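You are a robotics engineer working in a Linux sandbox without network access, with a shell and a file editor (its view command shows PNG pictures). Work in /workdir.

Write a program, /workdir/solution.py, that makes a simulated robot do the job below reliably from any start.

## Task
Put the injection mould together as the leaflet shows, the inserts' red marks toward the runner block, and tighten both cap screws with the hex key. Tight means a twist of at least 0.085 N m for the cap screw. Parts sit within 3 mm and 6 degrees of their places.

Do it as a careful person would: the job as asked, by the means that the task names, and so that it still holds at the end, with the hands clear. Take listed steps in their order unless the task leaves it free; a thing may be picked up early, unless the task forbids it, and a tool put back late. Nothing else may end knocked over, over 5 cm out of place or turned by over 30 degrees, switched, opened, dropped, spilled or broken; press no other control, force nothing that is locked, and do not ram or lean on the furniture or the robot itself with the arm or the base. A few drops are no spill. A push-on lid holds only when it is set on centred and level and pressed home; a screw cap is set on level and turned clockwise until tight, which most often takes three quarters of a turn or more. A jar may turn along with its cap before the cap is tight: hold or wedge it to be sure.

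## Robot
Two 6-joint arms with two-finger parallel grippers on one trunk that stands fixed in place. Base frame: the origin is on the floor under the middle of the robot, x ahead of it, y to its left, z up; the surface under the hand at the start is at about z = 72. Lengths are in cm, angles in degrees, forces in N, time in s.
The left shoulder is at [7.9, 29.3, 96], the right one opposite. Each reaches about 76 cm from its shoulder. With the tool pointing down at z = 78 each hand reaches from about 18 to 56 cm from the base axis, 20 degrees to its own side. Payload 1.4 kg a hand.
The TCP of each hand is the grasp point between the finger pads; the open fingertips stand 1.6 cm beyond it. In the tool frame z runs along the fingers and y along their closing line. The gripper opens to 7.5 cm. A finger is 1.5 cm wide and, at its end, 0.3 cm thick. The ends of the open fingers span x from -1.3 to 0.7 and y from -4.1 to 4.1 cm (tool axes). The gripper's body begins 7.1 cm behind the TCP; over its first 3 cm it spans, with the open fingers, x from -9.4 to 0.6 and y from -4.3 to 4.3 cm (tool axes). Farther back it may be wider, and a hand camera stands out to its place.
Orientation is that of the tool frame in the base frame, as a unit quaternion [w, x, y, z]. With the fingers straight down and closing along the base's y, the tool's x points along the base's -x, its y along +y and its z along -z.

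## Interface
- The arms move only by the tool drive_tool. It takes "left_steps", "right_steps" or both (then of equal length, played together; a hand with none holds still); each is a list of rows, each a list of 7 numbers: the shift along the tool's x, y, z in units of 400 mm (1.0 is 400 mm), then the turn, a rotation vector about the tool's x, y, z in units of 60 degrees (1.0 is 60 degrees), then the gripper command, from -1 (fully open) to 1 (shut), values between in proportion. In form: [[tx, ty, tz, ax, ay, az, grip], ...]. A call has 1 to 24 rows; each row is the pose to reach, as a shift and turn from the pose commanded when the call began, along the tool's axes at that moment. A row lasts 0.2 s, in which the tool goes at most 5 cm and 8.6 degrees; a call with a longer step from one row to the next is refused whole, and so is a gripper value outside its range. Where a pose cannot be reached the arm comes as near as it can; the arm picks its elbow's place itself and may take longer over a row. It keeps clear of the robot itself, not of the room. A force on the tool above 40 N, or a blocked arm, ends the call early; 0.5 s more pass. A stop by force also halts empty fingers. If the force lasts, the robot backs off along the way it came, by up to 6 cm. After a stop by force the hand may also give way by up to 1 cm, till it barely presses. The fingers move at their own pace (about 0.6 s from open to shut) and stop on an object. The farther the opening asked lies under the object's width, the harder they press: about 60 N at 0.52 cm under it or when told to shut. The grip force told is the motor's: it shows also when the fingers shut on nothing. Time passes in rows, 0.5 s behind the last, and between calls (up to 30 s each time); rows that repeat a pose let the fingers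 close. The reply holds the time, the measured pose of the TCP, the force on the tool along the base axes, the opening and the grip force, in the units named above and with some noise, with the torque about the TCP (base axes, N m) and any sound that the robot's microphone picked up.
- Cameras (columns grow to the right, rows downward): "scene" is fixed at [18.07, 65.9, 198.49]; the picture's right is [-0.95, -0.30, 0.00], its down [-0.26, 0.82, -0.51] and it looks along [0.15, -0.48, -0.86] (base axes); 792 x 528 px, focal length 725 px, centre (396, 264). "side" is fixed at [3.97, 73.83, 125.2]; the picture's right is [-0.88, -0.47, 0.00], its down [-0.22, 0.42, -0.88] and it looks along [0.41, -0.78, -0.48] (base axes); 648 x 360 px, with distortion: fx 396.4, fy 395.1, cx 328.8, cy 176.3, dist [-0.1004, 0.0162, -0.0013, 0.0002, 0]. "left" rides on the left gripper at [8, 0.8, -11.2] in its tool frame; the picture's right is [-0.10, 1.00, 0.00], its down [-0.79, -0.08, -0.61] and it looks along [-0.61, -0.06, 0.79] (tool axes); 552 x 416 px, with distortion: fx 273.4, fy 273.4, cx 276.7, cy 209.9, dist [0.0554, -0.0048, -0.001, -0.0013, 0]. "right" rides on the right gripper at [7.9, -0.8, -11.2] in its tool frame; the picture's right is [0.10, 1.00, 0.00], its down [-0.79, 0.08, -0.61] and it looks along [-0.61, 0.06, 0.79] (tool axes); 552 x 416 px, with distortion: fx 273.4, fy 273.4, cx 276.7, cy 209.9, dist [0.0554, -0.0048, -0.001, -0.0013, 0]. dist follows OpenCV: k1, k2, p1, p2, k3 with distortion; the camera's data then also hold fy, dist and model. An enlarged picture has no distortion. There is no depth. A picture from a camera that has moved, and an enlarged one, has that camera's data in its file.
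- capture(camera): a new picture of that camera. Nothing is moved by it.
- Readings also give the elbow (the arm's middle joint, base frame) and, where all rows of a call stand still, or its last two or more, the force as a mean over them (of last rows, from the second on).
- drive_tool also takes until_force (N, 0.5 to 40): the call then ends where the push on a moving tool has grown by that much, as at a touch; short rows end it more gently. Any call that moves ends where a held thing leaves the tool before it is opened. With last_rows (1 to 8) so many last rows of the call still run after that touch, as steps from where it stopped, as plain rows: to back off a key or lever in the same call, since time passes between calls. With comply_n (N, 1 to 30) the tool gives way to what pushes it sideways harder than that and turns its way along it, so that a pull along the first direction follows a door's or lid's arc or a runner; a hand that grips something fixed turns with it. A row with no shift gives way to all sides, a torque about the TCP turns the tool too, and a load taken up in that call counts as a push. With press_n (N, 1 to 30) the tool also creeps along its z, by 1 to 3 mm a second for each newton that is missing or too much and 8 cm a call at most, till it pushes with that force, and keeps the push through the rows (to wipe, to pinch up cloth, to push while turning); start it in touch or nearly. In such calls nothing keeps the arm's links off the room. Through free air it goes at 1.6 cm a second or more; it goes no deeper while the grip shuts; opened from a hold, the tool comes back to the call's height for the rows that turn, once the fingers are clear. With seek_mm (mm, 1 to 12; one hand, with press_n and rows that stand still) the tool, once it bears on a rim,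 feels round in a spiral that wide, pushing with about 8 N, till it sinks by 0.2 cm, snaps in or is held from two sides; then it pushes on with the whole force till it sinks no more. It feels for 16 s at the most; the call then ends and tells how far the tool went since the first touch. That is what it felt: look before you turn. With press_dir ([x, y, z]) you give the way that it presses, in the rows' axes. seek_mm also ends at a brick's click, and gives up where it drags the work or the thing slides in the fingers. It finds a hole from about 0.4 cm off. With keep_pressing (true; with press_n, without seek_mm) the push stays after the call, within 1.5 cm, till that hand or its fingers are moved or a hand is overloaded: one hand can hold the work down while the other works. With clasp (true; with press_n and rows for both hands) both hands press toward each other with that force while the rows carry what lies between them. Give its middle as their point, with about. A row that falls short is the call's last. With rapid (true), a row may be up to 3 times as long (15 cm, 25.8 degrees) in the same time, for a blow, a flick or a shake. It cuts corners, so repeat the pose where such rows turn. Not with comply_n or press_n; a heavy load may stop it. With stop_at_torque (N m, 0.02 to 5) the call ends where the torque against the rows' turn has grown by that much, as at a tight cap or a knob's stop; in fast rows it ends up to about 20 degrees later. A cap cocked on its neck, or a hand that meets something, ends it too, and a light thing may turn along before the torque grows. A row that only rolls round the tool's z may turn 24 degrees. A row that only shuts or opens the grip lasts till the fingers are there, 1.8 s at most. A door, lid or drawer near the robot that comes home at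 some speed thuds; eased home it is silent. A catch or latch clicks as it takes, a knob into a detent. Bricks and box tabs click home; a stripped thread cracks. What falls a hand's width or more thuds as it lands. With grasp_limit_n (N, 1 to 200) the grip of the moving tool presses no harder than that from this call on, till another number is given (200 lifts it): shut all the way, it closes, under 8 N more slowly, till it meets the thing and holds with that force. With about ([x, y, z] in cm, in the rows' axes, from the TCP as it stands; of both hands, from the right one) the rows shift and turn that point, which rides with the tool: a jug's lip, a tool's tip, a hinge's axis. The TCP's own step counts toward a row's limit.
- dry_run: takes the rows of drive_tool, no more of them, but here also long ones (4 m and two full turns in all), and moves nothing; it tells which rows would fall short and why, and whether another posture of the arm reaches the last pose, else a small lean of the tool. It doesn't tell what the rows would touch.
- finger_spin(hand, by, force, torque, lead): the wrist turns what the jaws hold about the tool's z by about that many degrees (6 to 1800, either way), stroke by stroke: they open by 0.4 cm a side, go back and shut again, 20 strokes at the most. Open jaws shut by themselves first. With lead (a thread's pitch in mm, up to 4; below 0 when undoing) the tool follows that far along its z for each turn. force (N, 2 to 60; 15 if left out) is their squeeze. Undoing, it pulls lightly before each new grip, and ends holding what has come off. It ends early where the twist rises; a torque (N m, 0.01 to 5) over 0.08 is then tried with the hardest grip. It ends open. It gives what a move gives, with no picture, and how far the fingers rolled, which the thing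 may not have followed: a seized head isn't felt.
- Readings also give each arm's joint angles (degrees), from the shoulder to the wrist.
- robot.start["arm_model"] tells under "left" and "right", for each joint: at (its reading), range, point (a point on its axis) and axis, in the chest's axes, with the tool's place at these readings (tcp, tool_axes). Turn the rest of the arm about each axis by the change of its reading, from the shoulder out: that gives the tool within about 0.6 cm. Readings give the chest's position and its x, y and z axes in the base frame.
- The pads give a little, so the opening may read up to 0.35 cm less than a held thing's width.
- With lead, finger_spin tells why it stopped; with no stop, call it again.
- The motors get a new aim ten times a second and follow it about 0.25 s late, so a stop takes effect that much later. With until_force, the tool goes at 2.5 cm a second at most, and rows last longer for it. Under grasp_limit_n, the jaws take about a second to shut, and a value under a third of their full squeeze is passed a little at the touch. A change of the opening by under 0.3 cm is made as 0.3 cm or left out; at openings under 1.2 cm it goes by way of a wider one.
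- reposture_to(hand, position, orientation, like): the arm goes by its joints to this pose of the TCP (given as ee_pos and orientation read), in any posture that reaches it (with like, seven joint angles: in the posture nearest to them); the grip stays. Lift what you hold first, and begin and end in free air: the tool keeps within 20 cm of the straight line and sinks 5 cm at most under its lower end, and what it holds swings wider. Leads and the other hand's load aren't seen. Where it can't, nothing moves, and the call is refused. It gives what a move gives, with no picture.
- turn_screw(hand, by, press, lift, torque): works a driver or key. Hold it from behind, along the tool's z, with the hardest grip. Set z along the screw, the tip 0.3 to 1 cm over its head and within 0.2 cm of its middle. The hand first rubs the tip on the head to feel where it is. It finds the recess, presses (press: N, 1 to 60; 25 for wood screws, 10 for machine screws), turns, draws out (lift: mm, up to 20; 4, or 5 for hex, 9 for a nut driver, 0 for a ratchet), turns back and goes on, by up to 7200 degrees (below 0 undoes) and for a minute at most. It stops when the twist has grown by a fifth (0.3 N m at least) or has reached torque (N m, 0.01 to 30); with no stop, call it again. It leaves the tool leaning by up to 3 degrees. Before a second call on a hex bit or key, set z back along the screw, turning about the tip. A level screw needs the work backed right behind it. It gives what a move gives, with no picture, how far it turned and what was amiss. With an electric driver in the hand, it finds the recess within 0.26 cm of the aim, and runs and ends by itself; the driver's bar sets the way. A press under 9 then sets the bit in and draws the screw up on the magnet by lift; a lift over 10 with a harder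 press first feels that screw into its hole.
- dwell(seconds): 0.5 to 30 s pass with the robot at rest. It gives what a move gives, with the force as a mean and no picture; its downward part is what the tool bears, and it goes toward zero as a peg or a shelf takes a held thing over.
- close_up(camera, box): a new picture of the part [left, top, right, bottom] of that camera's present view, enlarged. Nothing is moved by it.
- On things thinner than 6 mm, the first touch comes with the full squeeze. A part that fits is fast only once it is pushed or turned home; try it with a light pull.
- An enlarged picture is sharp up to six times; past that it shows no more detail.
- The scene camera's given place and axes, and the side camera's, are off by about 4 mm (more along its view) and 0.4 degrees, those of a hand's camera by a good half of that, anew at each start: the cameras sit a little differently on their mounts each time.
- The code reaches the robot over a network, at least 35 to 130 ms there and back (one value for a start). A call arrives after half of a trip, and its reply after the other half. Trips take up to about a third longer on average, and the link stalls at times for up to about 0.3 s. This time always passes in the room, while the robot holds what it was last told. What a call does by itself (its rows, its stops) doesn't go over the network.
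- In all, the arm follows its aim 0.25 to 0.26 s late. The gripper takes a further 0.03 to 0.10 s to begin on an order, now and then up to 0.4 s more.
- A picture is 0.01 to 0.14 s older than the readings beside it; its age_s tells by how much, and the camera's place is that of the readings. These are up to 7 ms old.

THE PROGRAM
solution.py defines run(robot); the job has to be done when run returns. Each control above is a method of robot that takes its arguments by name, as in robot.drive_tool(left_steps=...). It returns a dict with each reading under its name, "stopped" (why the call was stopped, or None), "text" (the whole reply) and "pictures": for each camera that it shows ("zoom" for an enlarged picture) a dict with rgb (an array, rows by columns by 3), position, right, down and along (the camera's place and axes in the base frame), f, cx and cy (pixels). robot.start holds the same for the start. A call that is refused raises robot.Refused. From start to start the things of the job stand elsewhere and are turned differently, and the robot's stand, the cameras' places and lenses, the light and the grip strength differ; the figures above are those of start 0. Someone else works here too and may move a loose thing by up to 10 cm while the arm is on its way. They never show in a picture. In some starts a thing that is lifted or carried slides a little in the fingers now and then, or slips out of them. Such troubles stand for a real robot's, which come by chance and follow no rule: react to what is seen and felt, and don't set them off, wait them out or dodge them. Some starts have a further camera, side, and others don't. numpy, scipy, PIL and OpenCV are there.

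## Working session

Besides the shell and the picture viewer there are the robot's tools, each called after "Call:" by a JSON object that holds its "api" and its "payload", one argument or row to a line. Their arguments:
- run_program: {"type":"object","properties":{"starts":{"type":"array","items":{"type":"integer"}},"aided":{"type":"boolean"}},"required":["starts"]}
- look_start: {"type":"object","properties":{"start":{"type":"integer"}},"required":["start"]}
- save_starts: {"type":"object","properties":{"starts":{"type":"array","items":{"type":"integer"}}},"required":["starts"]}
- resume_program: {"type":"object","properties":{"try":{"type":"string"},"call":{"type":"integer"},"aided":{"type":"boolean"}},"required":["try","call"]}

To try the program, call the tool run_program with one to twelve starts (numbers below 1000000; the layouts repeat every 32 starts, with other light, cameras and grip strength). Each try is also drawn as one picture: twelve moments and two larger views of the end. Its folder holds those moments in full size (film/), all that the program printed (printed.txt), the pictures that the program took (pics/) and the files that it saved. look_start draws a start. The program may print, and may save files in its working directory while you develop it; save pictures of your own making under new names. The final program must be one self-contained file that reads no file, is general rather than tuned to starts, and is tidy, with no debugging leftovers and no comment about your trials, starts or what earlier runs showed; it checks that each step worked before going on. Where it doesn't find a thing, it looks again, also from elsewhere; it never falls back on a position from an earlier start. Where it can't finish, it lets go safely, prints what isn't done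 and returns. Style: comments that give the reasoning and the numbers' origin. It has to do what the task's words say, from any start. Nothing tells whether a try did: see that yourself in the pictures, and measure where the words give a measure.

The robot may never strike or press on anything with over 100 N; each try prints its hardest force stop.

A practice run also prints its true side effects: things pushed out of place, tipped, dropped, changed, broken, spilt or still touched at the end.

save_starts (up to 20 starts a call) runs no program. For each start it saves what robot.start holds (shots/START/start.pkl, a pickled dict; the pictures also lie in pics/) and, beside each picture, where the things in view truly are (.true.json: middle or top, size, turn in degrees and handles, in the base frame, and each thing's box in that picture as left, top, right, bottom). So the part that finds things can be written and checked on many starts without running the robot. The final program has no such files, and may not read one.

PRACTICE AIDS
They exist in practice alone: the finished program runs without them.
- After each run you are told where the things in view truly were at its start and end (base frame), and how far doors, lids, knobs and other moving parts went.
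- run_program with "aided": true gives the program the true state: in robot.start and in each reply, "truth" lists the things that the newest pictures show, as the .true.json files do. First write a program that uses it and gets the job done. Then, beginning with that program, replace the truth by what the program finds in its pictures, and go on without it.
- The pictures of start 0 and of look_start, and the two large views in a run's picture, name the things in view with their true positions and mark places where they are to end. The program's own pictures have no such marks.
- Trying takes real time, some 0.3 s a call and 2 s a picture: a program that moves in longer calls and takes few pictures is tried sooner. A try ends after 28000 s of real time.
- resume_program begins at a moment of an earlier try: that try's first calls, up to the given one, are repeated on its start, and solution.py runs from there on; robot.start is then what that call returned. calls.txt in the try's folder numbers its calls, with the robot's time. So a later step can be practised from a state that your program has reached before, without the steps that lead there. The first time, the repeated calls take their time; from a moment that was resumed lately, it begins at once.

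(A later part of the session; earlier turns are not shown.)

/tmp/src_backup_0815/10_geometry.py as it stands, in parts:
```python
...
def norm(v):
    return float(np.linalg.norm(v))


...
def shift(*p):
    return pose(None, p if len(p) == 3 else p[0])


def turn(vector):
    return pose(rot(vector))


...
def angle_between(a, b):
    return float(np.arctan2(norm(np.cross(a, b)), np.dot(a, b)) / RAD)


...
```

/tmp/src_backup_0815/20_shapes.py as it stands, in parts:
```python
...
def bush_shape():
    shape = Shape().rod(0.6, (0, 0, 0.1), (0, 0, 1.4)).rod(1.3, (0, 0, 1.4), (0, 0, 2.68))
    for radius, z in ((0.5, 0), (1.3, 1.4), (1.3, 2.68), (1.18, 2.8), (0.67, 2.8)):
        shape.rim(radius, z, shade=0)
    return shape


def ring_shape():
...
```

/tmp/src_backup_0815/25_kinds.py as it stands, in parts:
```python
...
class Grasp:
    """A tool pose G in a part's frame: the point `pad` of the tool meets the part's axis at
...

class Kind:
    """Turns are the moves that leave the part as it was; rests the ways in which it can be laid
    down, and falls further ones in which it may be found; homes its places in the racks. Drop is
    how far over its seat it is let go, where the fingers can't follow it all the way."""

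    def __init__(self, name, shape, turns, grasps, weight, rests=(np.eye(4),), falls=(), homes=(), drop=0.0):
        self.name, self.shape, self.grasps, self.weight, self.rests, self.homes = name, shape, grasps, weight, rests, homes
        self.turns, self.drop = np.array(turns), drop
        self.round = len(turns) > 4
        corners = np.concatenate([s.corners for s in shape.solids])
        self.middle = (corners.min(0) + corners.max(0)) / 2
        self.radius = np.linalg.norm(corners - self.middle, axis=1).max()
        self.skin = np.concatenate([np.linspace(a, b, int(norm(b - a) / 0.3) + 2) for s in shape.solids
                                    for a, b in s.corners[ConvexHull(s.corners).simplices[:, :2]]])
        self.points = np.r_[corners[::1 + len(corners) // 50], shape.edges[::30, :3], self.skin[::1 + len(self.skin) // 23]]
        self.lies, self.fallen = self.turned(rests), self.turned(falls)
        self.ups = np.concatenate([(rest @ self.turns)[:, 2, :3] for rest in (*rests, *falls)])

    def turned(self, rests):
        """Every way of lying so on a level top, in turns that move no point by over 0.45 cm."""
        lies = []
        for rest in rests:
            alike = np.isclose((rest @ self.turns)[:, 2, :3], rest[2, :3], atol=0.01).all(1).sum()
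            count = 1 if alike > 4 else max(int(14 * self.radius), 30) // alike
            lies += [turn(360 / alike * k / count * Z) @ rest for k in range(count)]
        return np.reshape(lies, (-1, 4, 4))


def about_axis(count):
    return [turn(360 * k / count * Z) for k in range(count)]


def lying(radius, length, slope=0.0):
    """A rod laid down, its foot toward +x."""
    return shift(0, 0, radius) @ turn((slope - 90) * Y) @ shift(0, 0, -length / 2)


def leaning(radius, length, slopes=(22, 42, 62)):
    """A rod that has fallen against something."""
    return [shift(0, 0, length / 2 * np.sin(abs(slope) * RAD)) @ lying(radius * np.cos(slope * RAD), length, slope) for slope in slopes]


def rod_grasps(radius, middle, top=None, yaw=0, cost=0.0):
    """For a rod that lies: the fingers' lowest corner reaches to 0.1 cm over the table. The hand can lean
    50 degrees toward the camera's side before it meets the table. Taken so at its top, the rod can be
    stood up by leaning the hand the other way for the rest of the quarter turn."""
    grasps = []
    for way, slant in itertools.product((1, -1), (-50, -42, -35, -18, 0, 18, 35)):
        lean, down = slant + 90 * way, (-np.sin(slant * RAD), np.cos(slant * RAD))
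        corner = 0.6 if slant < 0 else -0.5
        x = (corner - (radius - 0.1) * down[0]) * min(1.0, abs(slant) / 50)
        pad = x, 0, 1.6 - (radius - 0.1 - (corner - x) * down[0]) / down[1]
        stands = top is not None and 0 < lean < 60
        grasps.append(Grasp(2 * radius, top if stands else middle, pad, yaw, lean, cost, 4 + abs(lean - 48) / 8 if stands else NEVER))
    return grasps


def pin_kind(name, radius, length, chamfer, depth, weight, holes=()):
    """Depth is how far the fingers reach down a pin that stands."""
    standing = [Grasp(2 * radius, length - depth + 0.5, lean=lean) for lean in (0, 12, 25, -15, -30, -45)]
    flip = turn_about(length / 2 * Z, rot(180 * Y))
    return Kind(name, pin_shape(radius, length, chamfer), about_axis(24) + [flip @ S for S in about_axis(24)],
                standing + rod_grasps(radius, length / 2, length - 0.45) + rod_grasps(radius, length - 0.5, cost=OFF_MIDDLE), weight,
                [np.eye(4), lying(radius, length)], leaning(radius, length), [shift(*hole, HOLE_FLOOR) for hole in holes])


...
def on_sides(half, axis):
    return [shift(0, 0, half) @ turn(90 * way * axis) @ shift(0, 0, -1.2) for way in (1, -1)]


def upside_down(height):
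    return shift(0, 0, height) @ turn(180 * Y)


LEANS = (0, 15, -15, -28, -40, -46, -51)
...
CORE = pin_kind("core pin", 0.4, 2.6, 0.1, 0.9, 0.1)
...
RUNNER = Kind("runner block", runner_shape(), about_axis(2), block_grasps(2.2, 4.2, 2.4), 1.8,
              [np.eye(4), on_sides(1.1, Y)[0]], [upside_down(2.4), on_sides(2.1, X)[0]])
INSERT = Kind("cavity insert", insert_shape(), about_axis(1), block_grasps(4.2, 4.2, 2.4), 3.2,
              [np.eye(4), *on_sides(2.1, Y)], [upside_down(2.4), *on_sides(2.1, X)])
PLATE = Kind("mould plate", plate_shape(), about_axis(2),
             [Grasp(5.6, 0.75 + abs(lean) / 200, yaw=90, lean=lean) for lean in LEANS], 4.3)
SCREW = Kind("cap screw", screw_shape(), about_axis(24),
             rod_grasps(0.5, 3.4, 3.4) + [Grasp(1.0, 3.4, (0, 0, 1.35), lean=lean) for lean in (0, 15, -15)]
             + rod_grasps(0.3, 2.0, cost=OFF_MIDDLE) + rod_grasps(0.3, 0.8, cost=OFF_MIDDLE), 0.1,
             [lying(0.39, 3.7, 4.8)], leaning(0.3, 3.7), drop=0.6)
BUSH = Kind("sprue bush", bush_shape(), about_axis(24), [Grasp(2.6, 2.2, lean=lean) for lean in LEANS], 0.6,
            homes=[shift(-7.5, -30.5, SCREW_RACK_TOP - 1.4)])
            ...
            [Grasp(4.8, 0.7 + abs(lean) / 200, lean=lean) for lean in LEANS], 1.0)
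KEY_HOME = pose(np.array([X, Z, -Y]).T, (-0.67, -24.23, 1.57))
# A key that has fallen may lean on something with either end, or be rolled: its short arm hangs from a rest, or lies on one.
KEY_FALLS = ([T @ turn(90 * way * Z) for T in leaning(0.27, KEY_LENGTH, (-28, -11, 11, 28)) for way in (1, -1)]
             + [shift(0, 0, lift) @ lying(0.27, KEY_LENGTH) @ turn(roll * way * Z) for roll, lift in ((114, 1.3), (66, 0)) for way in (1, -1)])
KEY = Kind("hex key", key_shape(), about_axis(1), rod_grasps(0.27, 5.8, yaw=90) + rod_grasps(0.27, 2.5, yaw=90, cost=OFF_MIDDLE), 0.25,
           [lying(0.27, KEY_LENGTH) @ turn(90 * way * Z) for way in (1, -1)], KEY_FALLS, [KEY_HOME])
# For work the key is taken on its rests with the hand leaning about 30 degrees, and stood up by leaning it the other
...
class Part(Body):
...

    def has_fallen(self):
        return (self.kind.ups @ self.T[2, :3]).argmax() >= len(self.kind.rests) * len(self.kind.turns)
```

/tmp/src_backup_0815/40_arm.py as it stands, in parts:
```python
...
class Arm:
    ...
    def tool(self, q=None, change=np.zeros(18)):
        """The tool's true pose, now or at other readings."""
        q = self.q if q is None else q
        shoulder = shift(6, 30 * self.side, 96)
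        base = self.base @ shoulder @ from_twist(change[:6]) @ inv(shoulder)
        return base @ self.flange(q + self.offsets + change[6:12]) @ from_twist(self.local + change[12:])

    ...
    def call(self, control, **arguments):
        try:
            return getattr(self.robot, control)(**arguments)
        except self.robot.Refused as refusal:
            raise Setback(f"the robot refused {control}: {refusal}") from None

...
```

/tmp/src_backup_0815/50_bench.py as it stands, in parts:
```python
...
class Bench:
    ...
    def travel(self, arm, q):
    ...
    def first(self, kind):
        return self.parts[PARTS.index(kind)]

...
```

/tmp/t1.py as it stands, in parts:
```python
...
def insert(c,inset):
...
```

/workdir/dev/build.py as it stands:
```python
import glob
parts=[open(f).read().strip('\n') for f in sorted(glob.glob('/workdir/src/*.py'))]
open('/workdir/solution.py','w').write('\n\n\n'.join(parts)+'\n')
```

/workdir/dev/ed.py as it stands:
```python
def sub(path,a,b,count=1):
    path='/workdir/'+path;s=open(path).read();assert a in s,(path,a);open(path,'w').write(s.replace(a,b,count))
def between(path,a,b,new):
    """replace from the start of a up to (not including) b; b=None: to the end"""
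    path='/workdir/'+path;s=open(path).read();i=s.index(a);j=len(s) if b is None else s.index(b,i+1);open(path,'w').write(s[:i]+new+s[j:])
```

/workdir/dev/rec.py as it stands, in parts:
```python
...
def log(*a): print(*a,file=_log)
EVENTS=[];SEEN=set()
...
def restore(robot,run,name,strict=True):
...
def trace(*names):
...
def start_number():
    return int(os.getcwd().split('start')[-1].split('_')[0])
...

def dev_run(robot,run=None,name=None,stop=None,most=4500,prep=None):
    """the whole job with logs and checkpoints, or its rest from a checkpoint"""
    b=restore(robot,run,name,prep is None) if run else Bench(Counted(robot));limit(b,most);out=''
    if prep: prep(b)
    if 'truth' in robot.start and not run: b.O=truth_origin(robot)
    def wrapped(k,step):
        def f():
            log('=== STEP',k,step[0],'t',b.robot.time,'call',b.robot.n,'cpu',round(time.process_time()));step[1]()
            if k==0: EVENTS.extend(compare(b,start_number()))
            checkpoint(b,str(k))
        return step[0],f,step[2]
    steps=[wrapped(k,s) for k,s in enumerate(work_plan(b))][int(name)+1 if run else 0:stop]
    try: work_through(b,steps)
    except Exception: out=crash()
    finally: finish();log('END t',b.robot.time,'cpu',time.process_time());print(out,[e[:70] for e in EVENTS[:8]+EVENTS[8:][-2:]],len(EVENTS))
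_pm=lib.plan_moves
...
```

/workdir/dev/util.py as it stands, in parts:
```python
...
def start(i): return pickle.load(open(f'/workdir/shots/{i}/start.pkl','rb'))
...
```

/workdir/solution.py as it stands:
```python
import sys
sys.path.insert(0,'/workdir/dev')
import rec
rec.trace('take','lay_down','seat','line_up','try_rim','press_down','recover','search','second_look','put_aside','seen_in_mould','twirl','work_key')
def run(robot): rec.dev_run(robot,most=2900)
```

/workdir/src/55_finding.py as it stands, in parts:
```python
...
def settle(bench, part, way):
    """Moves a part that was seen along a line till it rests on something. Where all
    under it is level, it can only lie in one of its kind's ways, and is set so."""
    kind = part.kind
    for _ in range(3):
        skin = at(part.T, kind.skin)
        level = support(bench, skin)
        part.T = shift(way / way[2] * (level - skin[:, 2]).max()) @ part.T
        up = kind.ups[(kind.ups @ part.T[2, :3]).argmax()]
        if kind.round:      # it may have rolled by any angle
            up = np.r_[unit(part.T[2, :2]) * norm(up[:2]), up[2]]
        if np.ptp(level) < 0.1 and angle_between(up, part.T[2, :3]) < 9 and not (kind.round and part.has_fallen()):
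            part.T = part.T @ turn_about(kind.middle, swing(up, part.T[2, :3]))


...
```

```bash
cd /workdir && for r in 039_start23 041_start12 044_start24 044_start25; do echo "== $r"; grep -n -B40 'STOP.*left the tool' runs/$r/log.txt | grep -e '> take' -e STOP | tail -2 | cut -c1-120;  grep -A400 'STOP.*left the tool' runs/$r/log.txt | grep -e PLAN -e PRINT -e STEP | head -4 | cut -c1-200; done; grep -n -A3 -B3 'key has moved' runs/044_start17/log.txt | cut -c1-160; grep -B8 -A3 "screw isn't held" runs/044_start13/log.txt | cut -c1-160
```

```text
== 039_start23
1870-> take cap screw
1882:    STOP drive_tool stopped in row 6 (right hand): the held thing left the tool; the commanded pose is now the meas
PRINT the cap screw has slipped out of the fingers
PLAN cap screw [-10.49  -5.33   0.4 ] [('right', 3, 13, (2.8, 2.8), array([-7.08, 19.6 ,  0.24]), ''), ('right', 0, 45, (2.8, 2.2), array([ 0. , -7. ,  3.3]), '')]
PLAN cap screw [ -2.31 -23.99   0.4 ] [('right', 2, 30, (1.7, 2.8), array([ 0. , -7. ,  3.3]), '')]
PRINT the cap screw isn't in its place
== 041_start12
1893:    STOP drive_tool stopped in row 16 (right hand): the held thing left the tool; the commanded pose is now the mea
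PRINT the hex key has slipped out of the fingers
PLAN hex key [  2.3  -28.84   1.57] [('right', 6, 35, (2.34, 2.34), array([ -0.67, -24.23,   1.57]), '')]
=== STEP 21 laying the hex key on its rests t 1971.0 call 1500 cpu 87
PRINT The mould is together, and both cap screws are tight.
== 044_start24
1829-> take cavity insert
1842:    STOP drive_tool stopped in row 10 (right hand): the held thing left the tool; the commanded pose is now the mea
PRINT the cavity insert has slipped out of the fingers
PLAN cavity insert [-7.11  8.93  1.2 ] [('left', 36, 0, (np.float64(6.0), np.float64(6.0)), array([-11.,  13.,   0.]), ''), ('right', 60, 0, (np.float64(6.000000000000001), np.float64(6.00000000000000
PLAN cavity insert [-16.88   5.72   0.96] [('left', 86, 12, (np.float64(6.000000000000001), np.float64(6.000000000000001)), array([-6., 18.,  0.]), ''), ('right', 60, 0, (np.float64(6.000000000000001)
PLAN cavity insert [-11.05  13.18   1.25] [('right', 60, 0, (np.float64(6.000000000000001), np.float64(6.000000000000001)), array([ 0. , -3.6,  1.6]), '')]
== 044_start25
1930-> take sprue bush
1942:    STOP drive_tool stopped in row 5 (right hand): the held thing left the tool; the commanded pose is now the meas
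PRINT the sprue bush has slipped out of the fingers
2378-    follow 2 [-0.01 -1.53 -1.29  2.81 -0.    0.01] err [-0.02 -0.18  0.   -0.2   0.12 -0.01] tip [0.06 0.07 0.08]
2379-    follow 31 [-34.41 -21.47  42.99 -70.64 102.41 135.13] err [ 0.38  0.44  0.09 -0.07 -0.92 -1.03] tip [-0.14  0.06 -0.41]
2380-  track #1317 hex key True 0.99/114 [ 0.01 -0.02 -0.02 -0.29 -0.17 -0.02]
2381:PRINT the hex key has moved in the fingers
2382-> recover hex key
2383-    follow 5 [-0.02 -6.29 -3.17  9.47  0.01  0.02] err [ 0.   -0.11  0.49 -0.66 -0.01 -0.02] tip [-0.07 -0.01 -0.07]
2384-> put_aside
    follow 5 [-0.09  3.89  0.34 -4.41 -0.44  0.38] err [ 0.23 -0.22 -0.1   0.34 -0.05 -0.08] tip [0.15 0.09 0.17]
  track #1185 cap screw True 0.83/126 [-0.03  0.12 -0.07  0.16 -0.21  0.01]
    follow 3 [-0.04  2.3   0.34 -2.74 -0.03  0.1 ] err [ 0.02 -0.13 -0.01  0.05  0.13 -0.1 ] tip [0.07 0.   0.09]
  track #1186 cap screw True 0.75/111 [-0.03  0.01  0.    0.03 -0.13  0.  ]
    follow 5 [ 0.06 -5.33 -0.74  6.1  -0.03 -0.06] err [ 0.07 -0.1   0.06  0.22  0.    0.07] tip [-0.03  0.1   0.01]
  track #1187 cap screw True 0.63/19 [ 0.13 -0.08 -0.07 -1.15 -0.53 -0.16]
    follow 22 [-16.45  28.31 -51.92  40.72  70.79 -70.02] err [ 0.07  0.05 -0.65  0.14  0.03  0.11] tip [ 0.14 -0.14  0.28]
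  track #1188 cap screw False 0.37/30 [0. 0. 0. 0. 0. 0.]
PRINT the cap screw isn't held as it should be
> recover cap screw
    follow 5 [ 0.06 -3.02 -2.24  5.21 -0.01 -0.08] err [ 0.11  0.02  0.11  0.27 -0.   -0.03] tip [ 0.03  0.17 -0.1 ]
> put_aside
```

```bash
cd /workdir && ./p - <<'E'
from ed import *
f='src/25_kinds.py'
between(f,'class Kind:','    def turned(','''class Kind:
    """Turns are the moves that leave the part as it was; rests the ways in which it can be laid down. After a
    fall it may also lie in one of the falls, or lean on something about as one of the props does. Homes are its
    places in the racks. Drop is how far over its seat it is let go, where the fingers can't follow it all the way."""

    def __init__(self, name, shape, turns, grasps, weight, rests=(np.eye(4),), falls=(), props=(), homes=(), drop=0.0):
        self.name, self.shape, self.grasps, self.weight, self.rests, self.homes = name, shape, grasps, weight, rests, homes
        self.turns, self.drop = np.array(turns), drop
        self.round = len(turns) > 4
        corners = np.concatenate([s.corners for s in shape.solids])
        self.middle = (corners.min(0) + corners.max(0)) / 2
        self.radius = np.linalg.norm(corners - self.middle, axis=1).max()
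        self.skin = np.concatenate([np.linspace(a, b, int(norm(b - a) / 0.3) + 2) for s in shape.solids
                                    for a, b in s.corners[ConvexHull(s.corners).simplices[:, :2]]])
        self.points = np.r_[corners[::1 + len(corners) // 50], shape.edges[::30, :3], self.skin[::1 + len(self.skin) // 23]]
        self.lies, self.fallen = self.turned(rests), self.turned((*falls, *props))
        self.ups = np.concatenate([(rest @ self.turns)[:, 2, :3] for rest in (*rests, *falls, *props)])
        self.postures = np.repeat(["rests", "fallen", "propped"], np.array([len(rests), len(falls), len(props)]) * len(turns))

''')
sub(f,'''def rod_grasps(''','''def tipped(half, axis, slopes):
    """A flat part that has come down with one edge on something."""
    return [shift(0, 0, half * np.sin(abs(slope) * RAD)) @ turn(slope * axis) for slope in slopes]


def rod_grasps(''')
sub(f,"""                [np.eye(4), lying(radius, length)], leaning(radius, length), [shift(*hole, HOLE_FLOOR) for hole in holes])""",
"""                [np.eye(4), lying(radius, length)], (), leaning(radius, length), [shift(*hole, HOLE_FLOOR) for hole in holes])""")
sub(f,"[upside_down(2.4), on_sides(2.1, X)[0]])","[upside_down(2.4), on_sides(2.1, X)[0]],\n              tipped(2.1, X, (22,)) + tipped(1.1, Y, (30, 60)))")
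sub(f,"[upside_down(2.4), *on_sides(2.1, X)])","[upside_down(2.4), *on_sides(2.1, X)],\n              tipped(2.1, X, (-25, 25)) + tipped(2.1, Y, (-25, 25)))")
sub(f,"for lean in LEANS], 4.3)","for lean in LEANS], 4.3,\n             props=tipped(10.5, X, (7, 14)) + tipped(2.8, Y, (16, 32)))")
sub(f,"[lying(0.39, 3.7, 4.8)], leaning(0.3, 3.7), drop=0.6)","[lying(0.39, 3.7, 4.8)], [upside_down(3.7)], leaning(0.3, 3.7), drop=0.6)")
between(f,'BUSH = Kind(','KEY_HOME =','''# On its side the bush lies on its head alone, or tipped by 28 degrees onto its stem.
BUSH = Kind("sprue bush", bush_shape(), about_axis(24),
            [Grasp(2.6, 2.2, lean=lean) for lean in LEANS] + [Grasp(2.6, 2.1, lean=lean) for lean in (27, 38, 45, *range(60, 300, 15))], 0.6,
            [np.eye(4), lying(1.3, 2.8), lying(1.15, 2.8, 28.3)], [upside_down(2.8)],
            [lying(1.6, 2.8, slope) for slope in (-60, -30, 60)], [shift(-7.5, -30.5, SCREW_RACK_TOP - 1.4)])
RING = Kind("locating ring", ring_shape(), about_axis(24) + [upside_down(1.1) @ S for S in about_axis(24)],
            [Grasp(4.8, 0.7 + abs(lean) / 200, lean=lean) for lean in LEANS], 1.0, props=tipped(2.4, Y, (16, 32)))
''')
sub(f,"KEY_FALLS = (","KEY_PROPS = (")
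sub(f,"for way in (1, -1)], KEY_FALLS, [KEY_HOME])","for way in (1, -1)], (), KEY_PROPS, [KEY_HOME])")
sub(f,'''    def has_fallen(self):
        return (self.kind.ups @ self.T[2, :3]).argmax() >= len(self.kind.rests) * len(self.kind.turns)
''','''    def posture(self):
        return self.kind.postures[(self.kind.ups @ self.T[2, :3]).argmax()]

    def has_fallen(self):
        return self.posture() != "rests"
''')
sub('src/55_finding.py',"< 9 and not (kind.round and part.has_fallen()):",'< 9 and part.posture() != "propped":')
E
ls start0/pics; ./p - <<'E'
import cv2,glob,numpy as np
fs=sorted(glob.glob('/workdir/runs/044_start25/dbg/*'))
print(len(fs))
E
grep -n 'sprue bush' runs/044_start25/log.txt | sed -n 12,60p | cut -c1-120 | grep -v False | head -20
```

```text
000_left.json
000_left.png
000_right.json
000_right.png
000_scene.json
000_scene.png
000_side.json
000_side.png
1331
1945:> recover sprue bush
```

```bash
cd /workdir && ./p - <<'E'
from ed import *
f='src/25_kinds.py'
sub(f,"about_axis(24) + [upside_down(1.1) @ S for S in about_axis(24)],\n            [Grasp(4.8","about_axis(24),\n            [Grasp(4.8")
sub(f,"[lying(0.39, 3.7, 4.8)], [upside_down(3.7)], leaning(0.3, 3.7), drop=0.6)","[lying(0.39, 3.7, 4.8)], props=leaning(0.3, 3.7), drop=0.6)")
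E
cat >> dev/rec.py <<'E'

def drop_test(choose,seed=0):
    """dev only: opens the fingers for a moment in the first long carry of the chosen parts, to practise the recovery"""
    rng=np.random.default_rng(seed);done=set();travel,call=Bench.travel,Arm.call;armed={}
    def travel2(b,arm,q):
        p=arm.held
        if p is not None and id(p) not in done:
            done.add(id(p))
            if choose(p,rng): armed[arm.name]=int(rng.integers(3,14))
        try: return travel(b,arm,q)
        finally: armed.clear()
    def call2(arm,control,**k):
        if control!='drive_tool' or arm.name not in armed: return call(arm,control,**k)
        n=armed.pop(arm.name);key=arm.name+'_steps';rows=[list(r) for r in k[key]];n=min(n,len(rows)-3);rows=rows[:n+3]
        g=float(np.clip(1-(arm.opening+1.2)/3.75,-1,1))
        for r in rows[max(n,0):]: r[6]=g
        call(arm,control,**{key:rows});call(arm,control,**{key:[[0,0,0,0,0,0,g]]*2})
        r=dict(call(arm,control,**{key:[[0,0,0,0,0,0,1.0]]*5}));r['stopped']='dropped (test)'
        log('DROP',arm.held.kind.name,'row',n,arm.tool()[:3,3]);return r
    Bench.travel,Arm.call=travel2,call2
E
./p - <<'E'
from lib import *
import rec
for k in (BUSH,RING,PLATE,INSERT,RUNNER,SCREW,KEY,CORE): print(k.name,len(k.lies),len(k.fallen),len(k.grasps))
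class R: start=dict(start(0)); Refused=Exception
b=rec.restore(R(),'044_start25','16');p=b.first(BUSH)
t=time.time()
for name,rest in (('A',BUSH.rests[1]),('B',BUSH.rests[2]),('C',upside_down(2.8)),('P',lying(1.6,2.8,-30))):
  for yaw in (0,90,180,270):
    p.T=shift(-8.5,-37.8,0)@turn(yaw*Z)@rest
    m=lib._pm(b,p,shift(0,0,INSERT_TOP)) if hasattr(lib,'_pm') else rec._pm(b,p,shift(0,0,INSERT_TOP))
    print(name,yaw,p.posture(),None if m is None else [(x.arm.name,BUSH.grasps.index(x.grasp),round(angle_between(-Z,(x.begin@x.approach)[:3,2])),round(angle_between(-Z,(x.end@x.grasp.G)[:3,2])),round(angle_between(Z,x.end[:3,2]))) for x in m],round(time.time()-t,1))
E
```

```text
sprue bush 61 91 26
locating ring 1 68 7
mould plate 76 608 7
cavity insert 132 308 144
runner block 55 166 144
cap screw 30 90 45
hex key 142 852 28
core pin 16 90 34Traceback (most recent call last):
  File "<stdin>", line 10, in <module>
NameError: name 'lib' is not defined
```

```bash
cd /workdir && ./p - <<'E'
from lib import *
import rec
class R: start=dict(start(0)); Refused=Exception
b=rec.restore(R(),'044_start25','16');p=b.first(BUSH)
t=time.time()
for name,rest in (('A',BUSH.rests[1]),('B',BUSH.rests[2]),('C',upside_down(2.8)),('P',lying(1.6,2.8,-30))):
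  for yaw in (0,90,180,270):
    p.T=shift(-8.5,-37.8,0)@turn(yaw*Z)@rest
    m=rec._pm(b,p,shift(0,0,INSERT_TOP))
    print(name,yaw,p.posture(),None if m is None else [(x.arm.name,BUSH.grasps.index(x.grasp),round(angle_between(-Z,(x.begin@x.approach)[:3,2])),round(angle_between(-Z,(x.end@x.grasp.G)[:3,2])),round(angle_between(Z,x.end[:3,2]))) for x in m],round(time.time()-t,1))
E
```

```text
A 0 rests [('right', 8, 52, 38, 0), ('right', 0, 0, 0, 0)] 1.0
A 90 rests [('right', 25, 15, 13, 62), ('right', 1, 47, 15, 0)] 1.9
A 180 rests [('right', 25, 15, 13, 62), ('right', 1, 47, 15, 0)] 2.7
A 270 rests [('right', 11, 15, 13, 62), ('right', 1, 47, 15, 0)] 3.6
B 0 rests [('right', 1, 47, 15, 0)] 4.2
B 90 rests [('right', 5, 16, 46, 0), ('right', 0, 0, 0, 0)] 5.0
B 180 rests [('right', 4, 22, 40, 0), ('right', 0, 0, 0, 0)] 5.8
B 270 rests [('right', 7, 35, 27, 0), ('right', 0, 0, 0, 0)] 6.7
C 0 fallen [('right', 21, 39, 45, 90), ('left', 8, 52, 38, 0), ('right', 0, 0, 0, 0)] 7.9
C 90 fallen [('right', 21, 39, 45, 90), ('left', 8, 52, 38, 0), ('right', 0, 0, 0, 0)] 9.2
C 180 fallen [('right', 21, 39, 45, 90), ('left', 8, 52, 38, 0), ('right', 0, 0, 0, 0)] 10.3
C 270 fallen [('right', 21, 39, 45, 90), ('left', 8, 52, 38, 0), ('right', 0, 0, 0, 0)] 11.4
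P 0 propped [('right', 11, 45, 13, 62), ('right', 1, 47, 15, 0)] 12.2
P 90 propped [('right', 23, 15, 43, 62), ('left', 7, 35, 27, 0), ('right', 0, 0, 0, 0)] 13.6
P 180 propped [('right', 23, 15, 43, 62), ('left', 7, 35, 27, 0), ('right', 0, 0, 0, 0)] 15.0
P 270 propped [('right', 12, 30, 32, 62), ('right', 1, 47, 15, 0)] 15.8
```

```bash
cd /workdir && ./p dev/build.py && wc solution.py
```

```text
  2483  17037 126009 solution.py
```

Call:
{"api": "run_program", "payload": {
  "starts": [63,57]
}}

```text
start 63: the program ran to its end; ended at 2155 s after 1667 calls; force stops 0; side effects: none; picture: runs/045_start63/film.png
truly, at the start (base frame, cm): guide pillar middle [54.0, 24.5, 76.0], turned -90.0 degrees; guide pillar middle [54.0, 20.0, 76.0], turned -90.0 degrees; guide pillar middle [54.0, 15.5, 76.0], turned -90.0 degrees; guide pillar middle [54.0, 11.0, 76.0], turned -90.0 degrees; brass sprue pin middle [46.5, 10.6, 74.9], turned -90.0 degrees; runner block middle [45.9, 30.2, 73.6], turned 173.0 degrees; cavity insert middle [59.5, 14.1, 74.0], turned -85.0 degrees; cavity insert middle [37.1, 1.4, 74.0], turned 46.0 degrees; core pin middle [55.0, 29.5, 73.3], turned -4.0 degrees; core pin middle [63.0, 23.8, 73.3], turned 98.0 degrees; core pin middle [30.4, 24.8, 74.1], turned -12.0 degrees; core pin middle [28.9, 15.7, 74.1], turned -131.0 degrees; mould plate middle [54.8, -43.5, 73.5], turned -80.0 degrees; sprue bush middle [37.0, -45.0, 75.4], turned -90.0 degrees; locating ring middle [32.2, -49.2, 73.3], turned -32.0 degrees; cap screw middle [35.0, -30.6, 73.2], turned 90.0 degrees
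truly, at the end (base frame, cm): guide pillar middle [42.9, -23.4, 76.2], turned -119.0 degrees; guide pillar middle [46.1, -5.4, 76.2], turned 96.0 degrees; guide pillar middle [46.1, -23.5, 76.2], turned -165.0 degrees; guide pillar middle [42.9, -5.4, 76.2], turned -86.0 degrees; brass sprue pin middle [44.5, -14.4, 75.0], turned -105.0 degrees; runner block middle [44.5, -14.5, 75.6], turned -90.0 degrees; cavity insert middle [44.5, -10.8, 75.6], turned 90.0 degrees; cavity insert middle [44.5, -18.1, 75.6], turned -90.0 degrees; core pin middle [43.6, -18.8, 76.7], turned -90.0 degrees; core pin middle [43.6, -10.1, 76.7], turned 98.0 degrees; core pin middle [45.3, -10.2, 76.7], turned -165.0 degrees; core pin middle [45.3, -18.8, 76.7], turned -72.0 degrees; mould plate middle [44.5, -14.4, 77.5], turned 90.0 degrees; sprue bush middle [44.4, -14.4, 78.2], turned 2.0 degrees; locating ring middle [44.4, -14.4, 78.7], turned 59.0 degrees; cap screw middle [44.5, -7.5, 76.9], turned 147.0 degrees
the fingers didn't close on the cap screw
The mould is together, and both cap screws are tight.

start 57: the program ran to its end; ended at 2497 s after 1880 calls; force stops 0; side effects: none; picture: runs/045_start57/film.png
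truly, at the start (base frame, cm): guide pillar middle [49.0, 19.5, 76.0], turned -90.0 degrees; guide pillar middle [49.0, 15.0, 76.0], turned -90.0 degrees; guide pillar middle [49.0, 10.5, 76.0], turned -90.0 degrees; guide pillar middle [49.0, 6.0, 76.0], turned -90.0 degrees; brass sprue pin middle [41.5, 5.6, 74.9], turned -90.0 degrees; runner block middle [22.2, 18.1, 73.7], turned -75.0 degrees; cavity insert middle [30.8, -1.9, 74.0], turned -93.0 degrees; cavity insert middle [52.7, -7.3, 74.0], turned 137.0 degrees; core pin middle [38.4, 4.8, 74.1], turned 42.0 degrees; core pin middle [43.5, -3.4, 74.1], turned 119.0 degrees; core pin middle [52.1, 1.7, 74.1], turned 107.0 degrees; core pin middle [54.5, 15.6, 74.1], turned 165.0 degrees; mould plate middle [50.0, -31.4, 73.5], turned -92.0 degrees; sprue bush middle [32.0, -50.0, 75.4], turned -90.0 degrees; locating ring middle [52.4, -47.9, 73.3], turned 36.0 degrees; cap screw middle [25.8, -45.4, 73.2], turned 40.0 degrees
truly, at the end (base frame, cm): guide pillar middle [37.9, -28.4, 76.2], turned -75.0 degrees; guide pillar middle [41.1, -10.4, 76.2], turned -165.0 degrees; guide pillar middle [37.9, -10.4, 76.2], turned 75.0 degrees; guide pillar middle [41.1, -28.4, 76.2], turned -135.0 degrees; brass sprue pin middle [39.5, -19.4, 75.0], turned -135.0 degrees; runner block middle [39.5, -19.5, 75.6], turned 90.0 degrees; cavity insert middle [39.5, -23.1, 75.6], turned -90.0 degrees; cavity insert middle [39.5, -15.9, 75.6], turned 90.0 degrees; core pin middle [40.4, -15.1, 76.7], turned -6.0 degrees; core pin middle [40.4, -23.7, 76.7], turned 45.0 degrees; core pin middle [38.6, -23.7, 76.7], turned 102.0 degrees; core pin middle [38.6, -15.1, 76.7], turned 165.0 degrees; mould plate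 middle [39.4, -19.3, 77.5], turned -90.0 degrees; sprue bush middle [39.4, -19.3, 78.2], turned 7.0 degrees; locating ring middle [39.3, -19.4, 78.7], turned 36.0 degrees; cap screw middle [39.5, -12.5, 76.9], turned -172.0 degrees
the runner block has slipped out of the fingers
the cap screw isn't held as it should be
the cap screw isn't held as it should be
the hex key has missed the screw
the hex key doesn't go in
The mould is together, and both cap screws are tight.
```

```bash
cd /workdir && cp solution.py /tmp/solution_0915.py && ./p - <<'E'
from ed import *
sub('dev/rec.py',"def dev_run(robot,run=None,name=None,stop=None,most=4500,prep=None):","def dev_run(robot,run=None,name=None,stop=None,most=4500,prep=None,tolerant=False):")
sub('dev/rec.py',"        return step[0],f,step[2]","        return step[0],f,step[2] and not (tolerant and k not in (0,3,4,13))")
sub('dev/rec.py',"print(out,[e[:70] for e in EVENTS[:8]+EVENTS[8:][-2:]],len(EVENTS))","E=[e for e in EVENTS if 'slipped out' not in e and 'screw off' not in e];print(out,[e[:60] for e in E[:5]+E[5:][-2:]],len(E),len(EVENTS))")
E
cat > solution.py <<'E'
import sys
sys.path.insert(0,'/workdir/dev')
import rec
rec.trace('take','lay_down','seat','line_up','try_rim','press_down','recover','search','second_look','put_aside','seen_in_mould','twirl','work_key')
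P={'sprue bush':1,'locating ring':.8,'mould plate':.8,'core pin':.25,'guide pillar':.3,'brass sprue pin':.5,'runner block':.6,'cavity insert':.4,'cap screw':.4}
rec.drop_test(lambda p,rng: rng.random()<P.get(p.kind.name,0),rec.start_number())
def run(robot): rec.dev_run(robot,most=4000,stop=19,tolerant=True)
E
```

```text
(no output)
```

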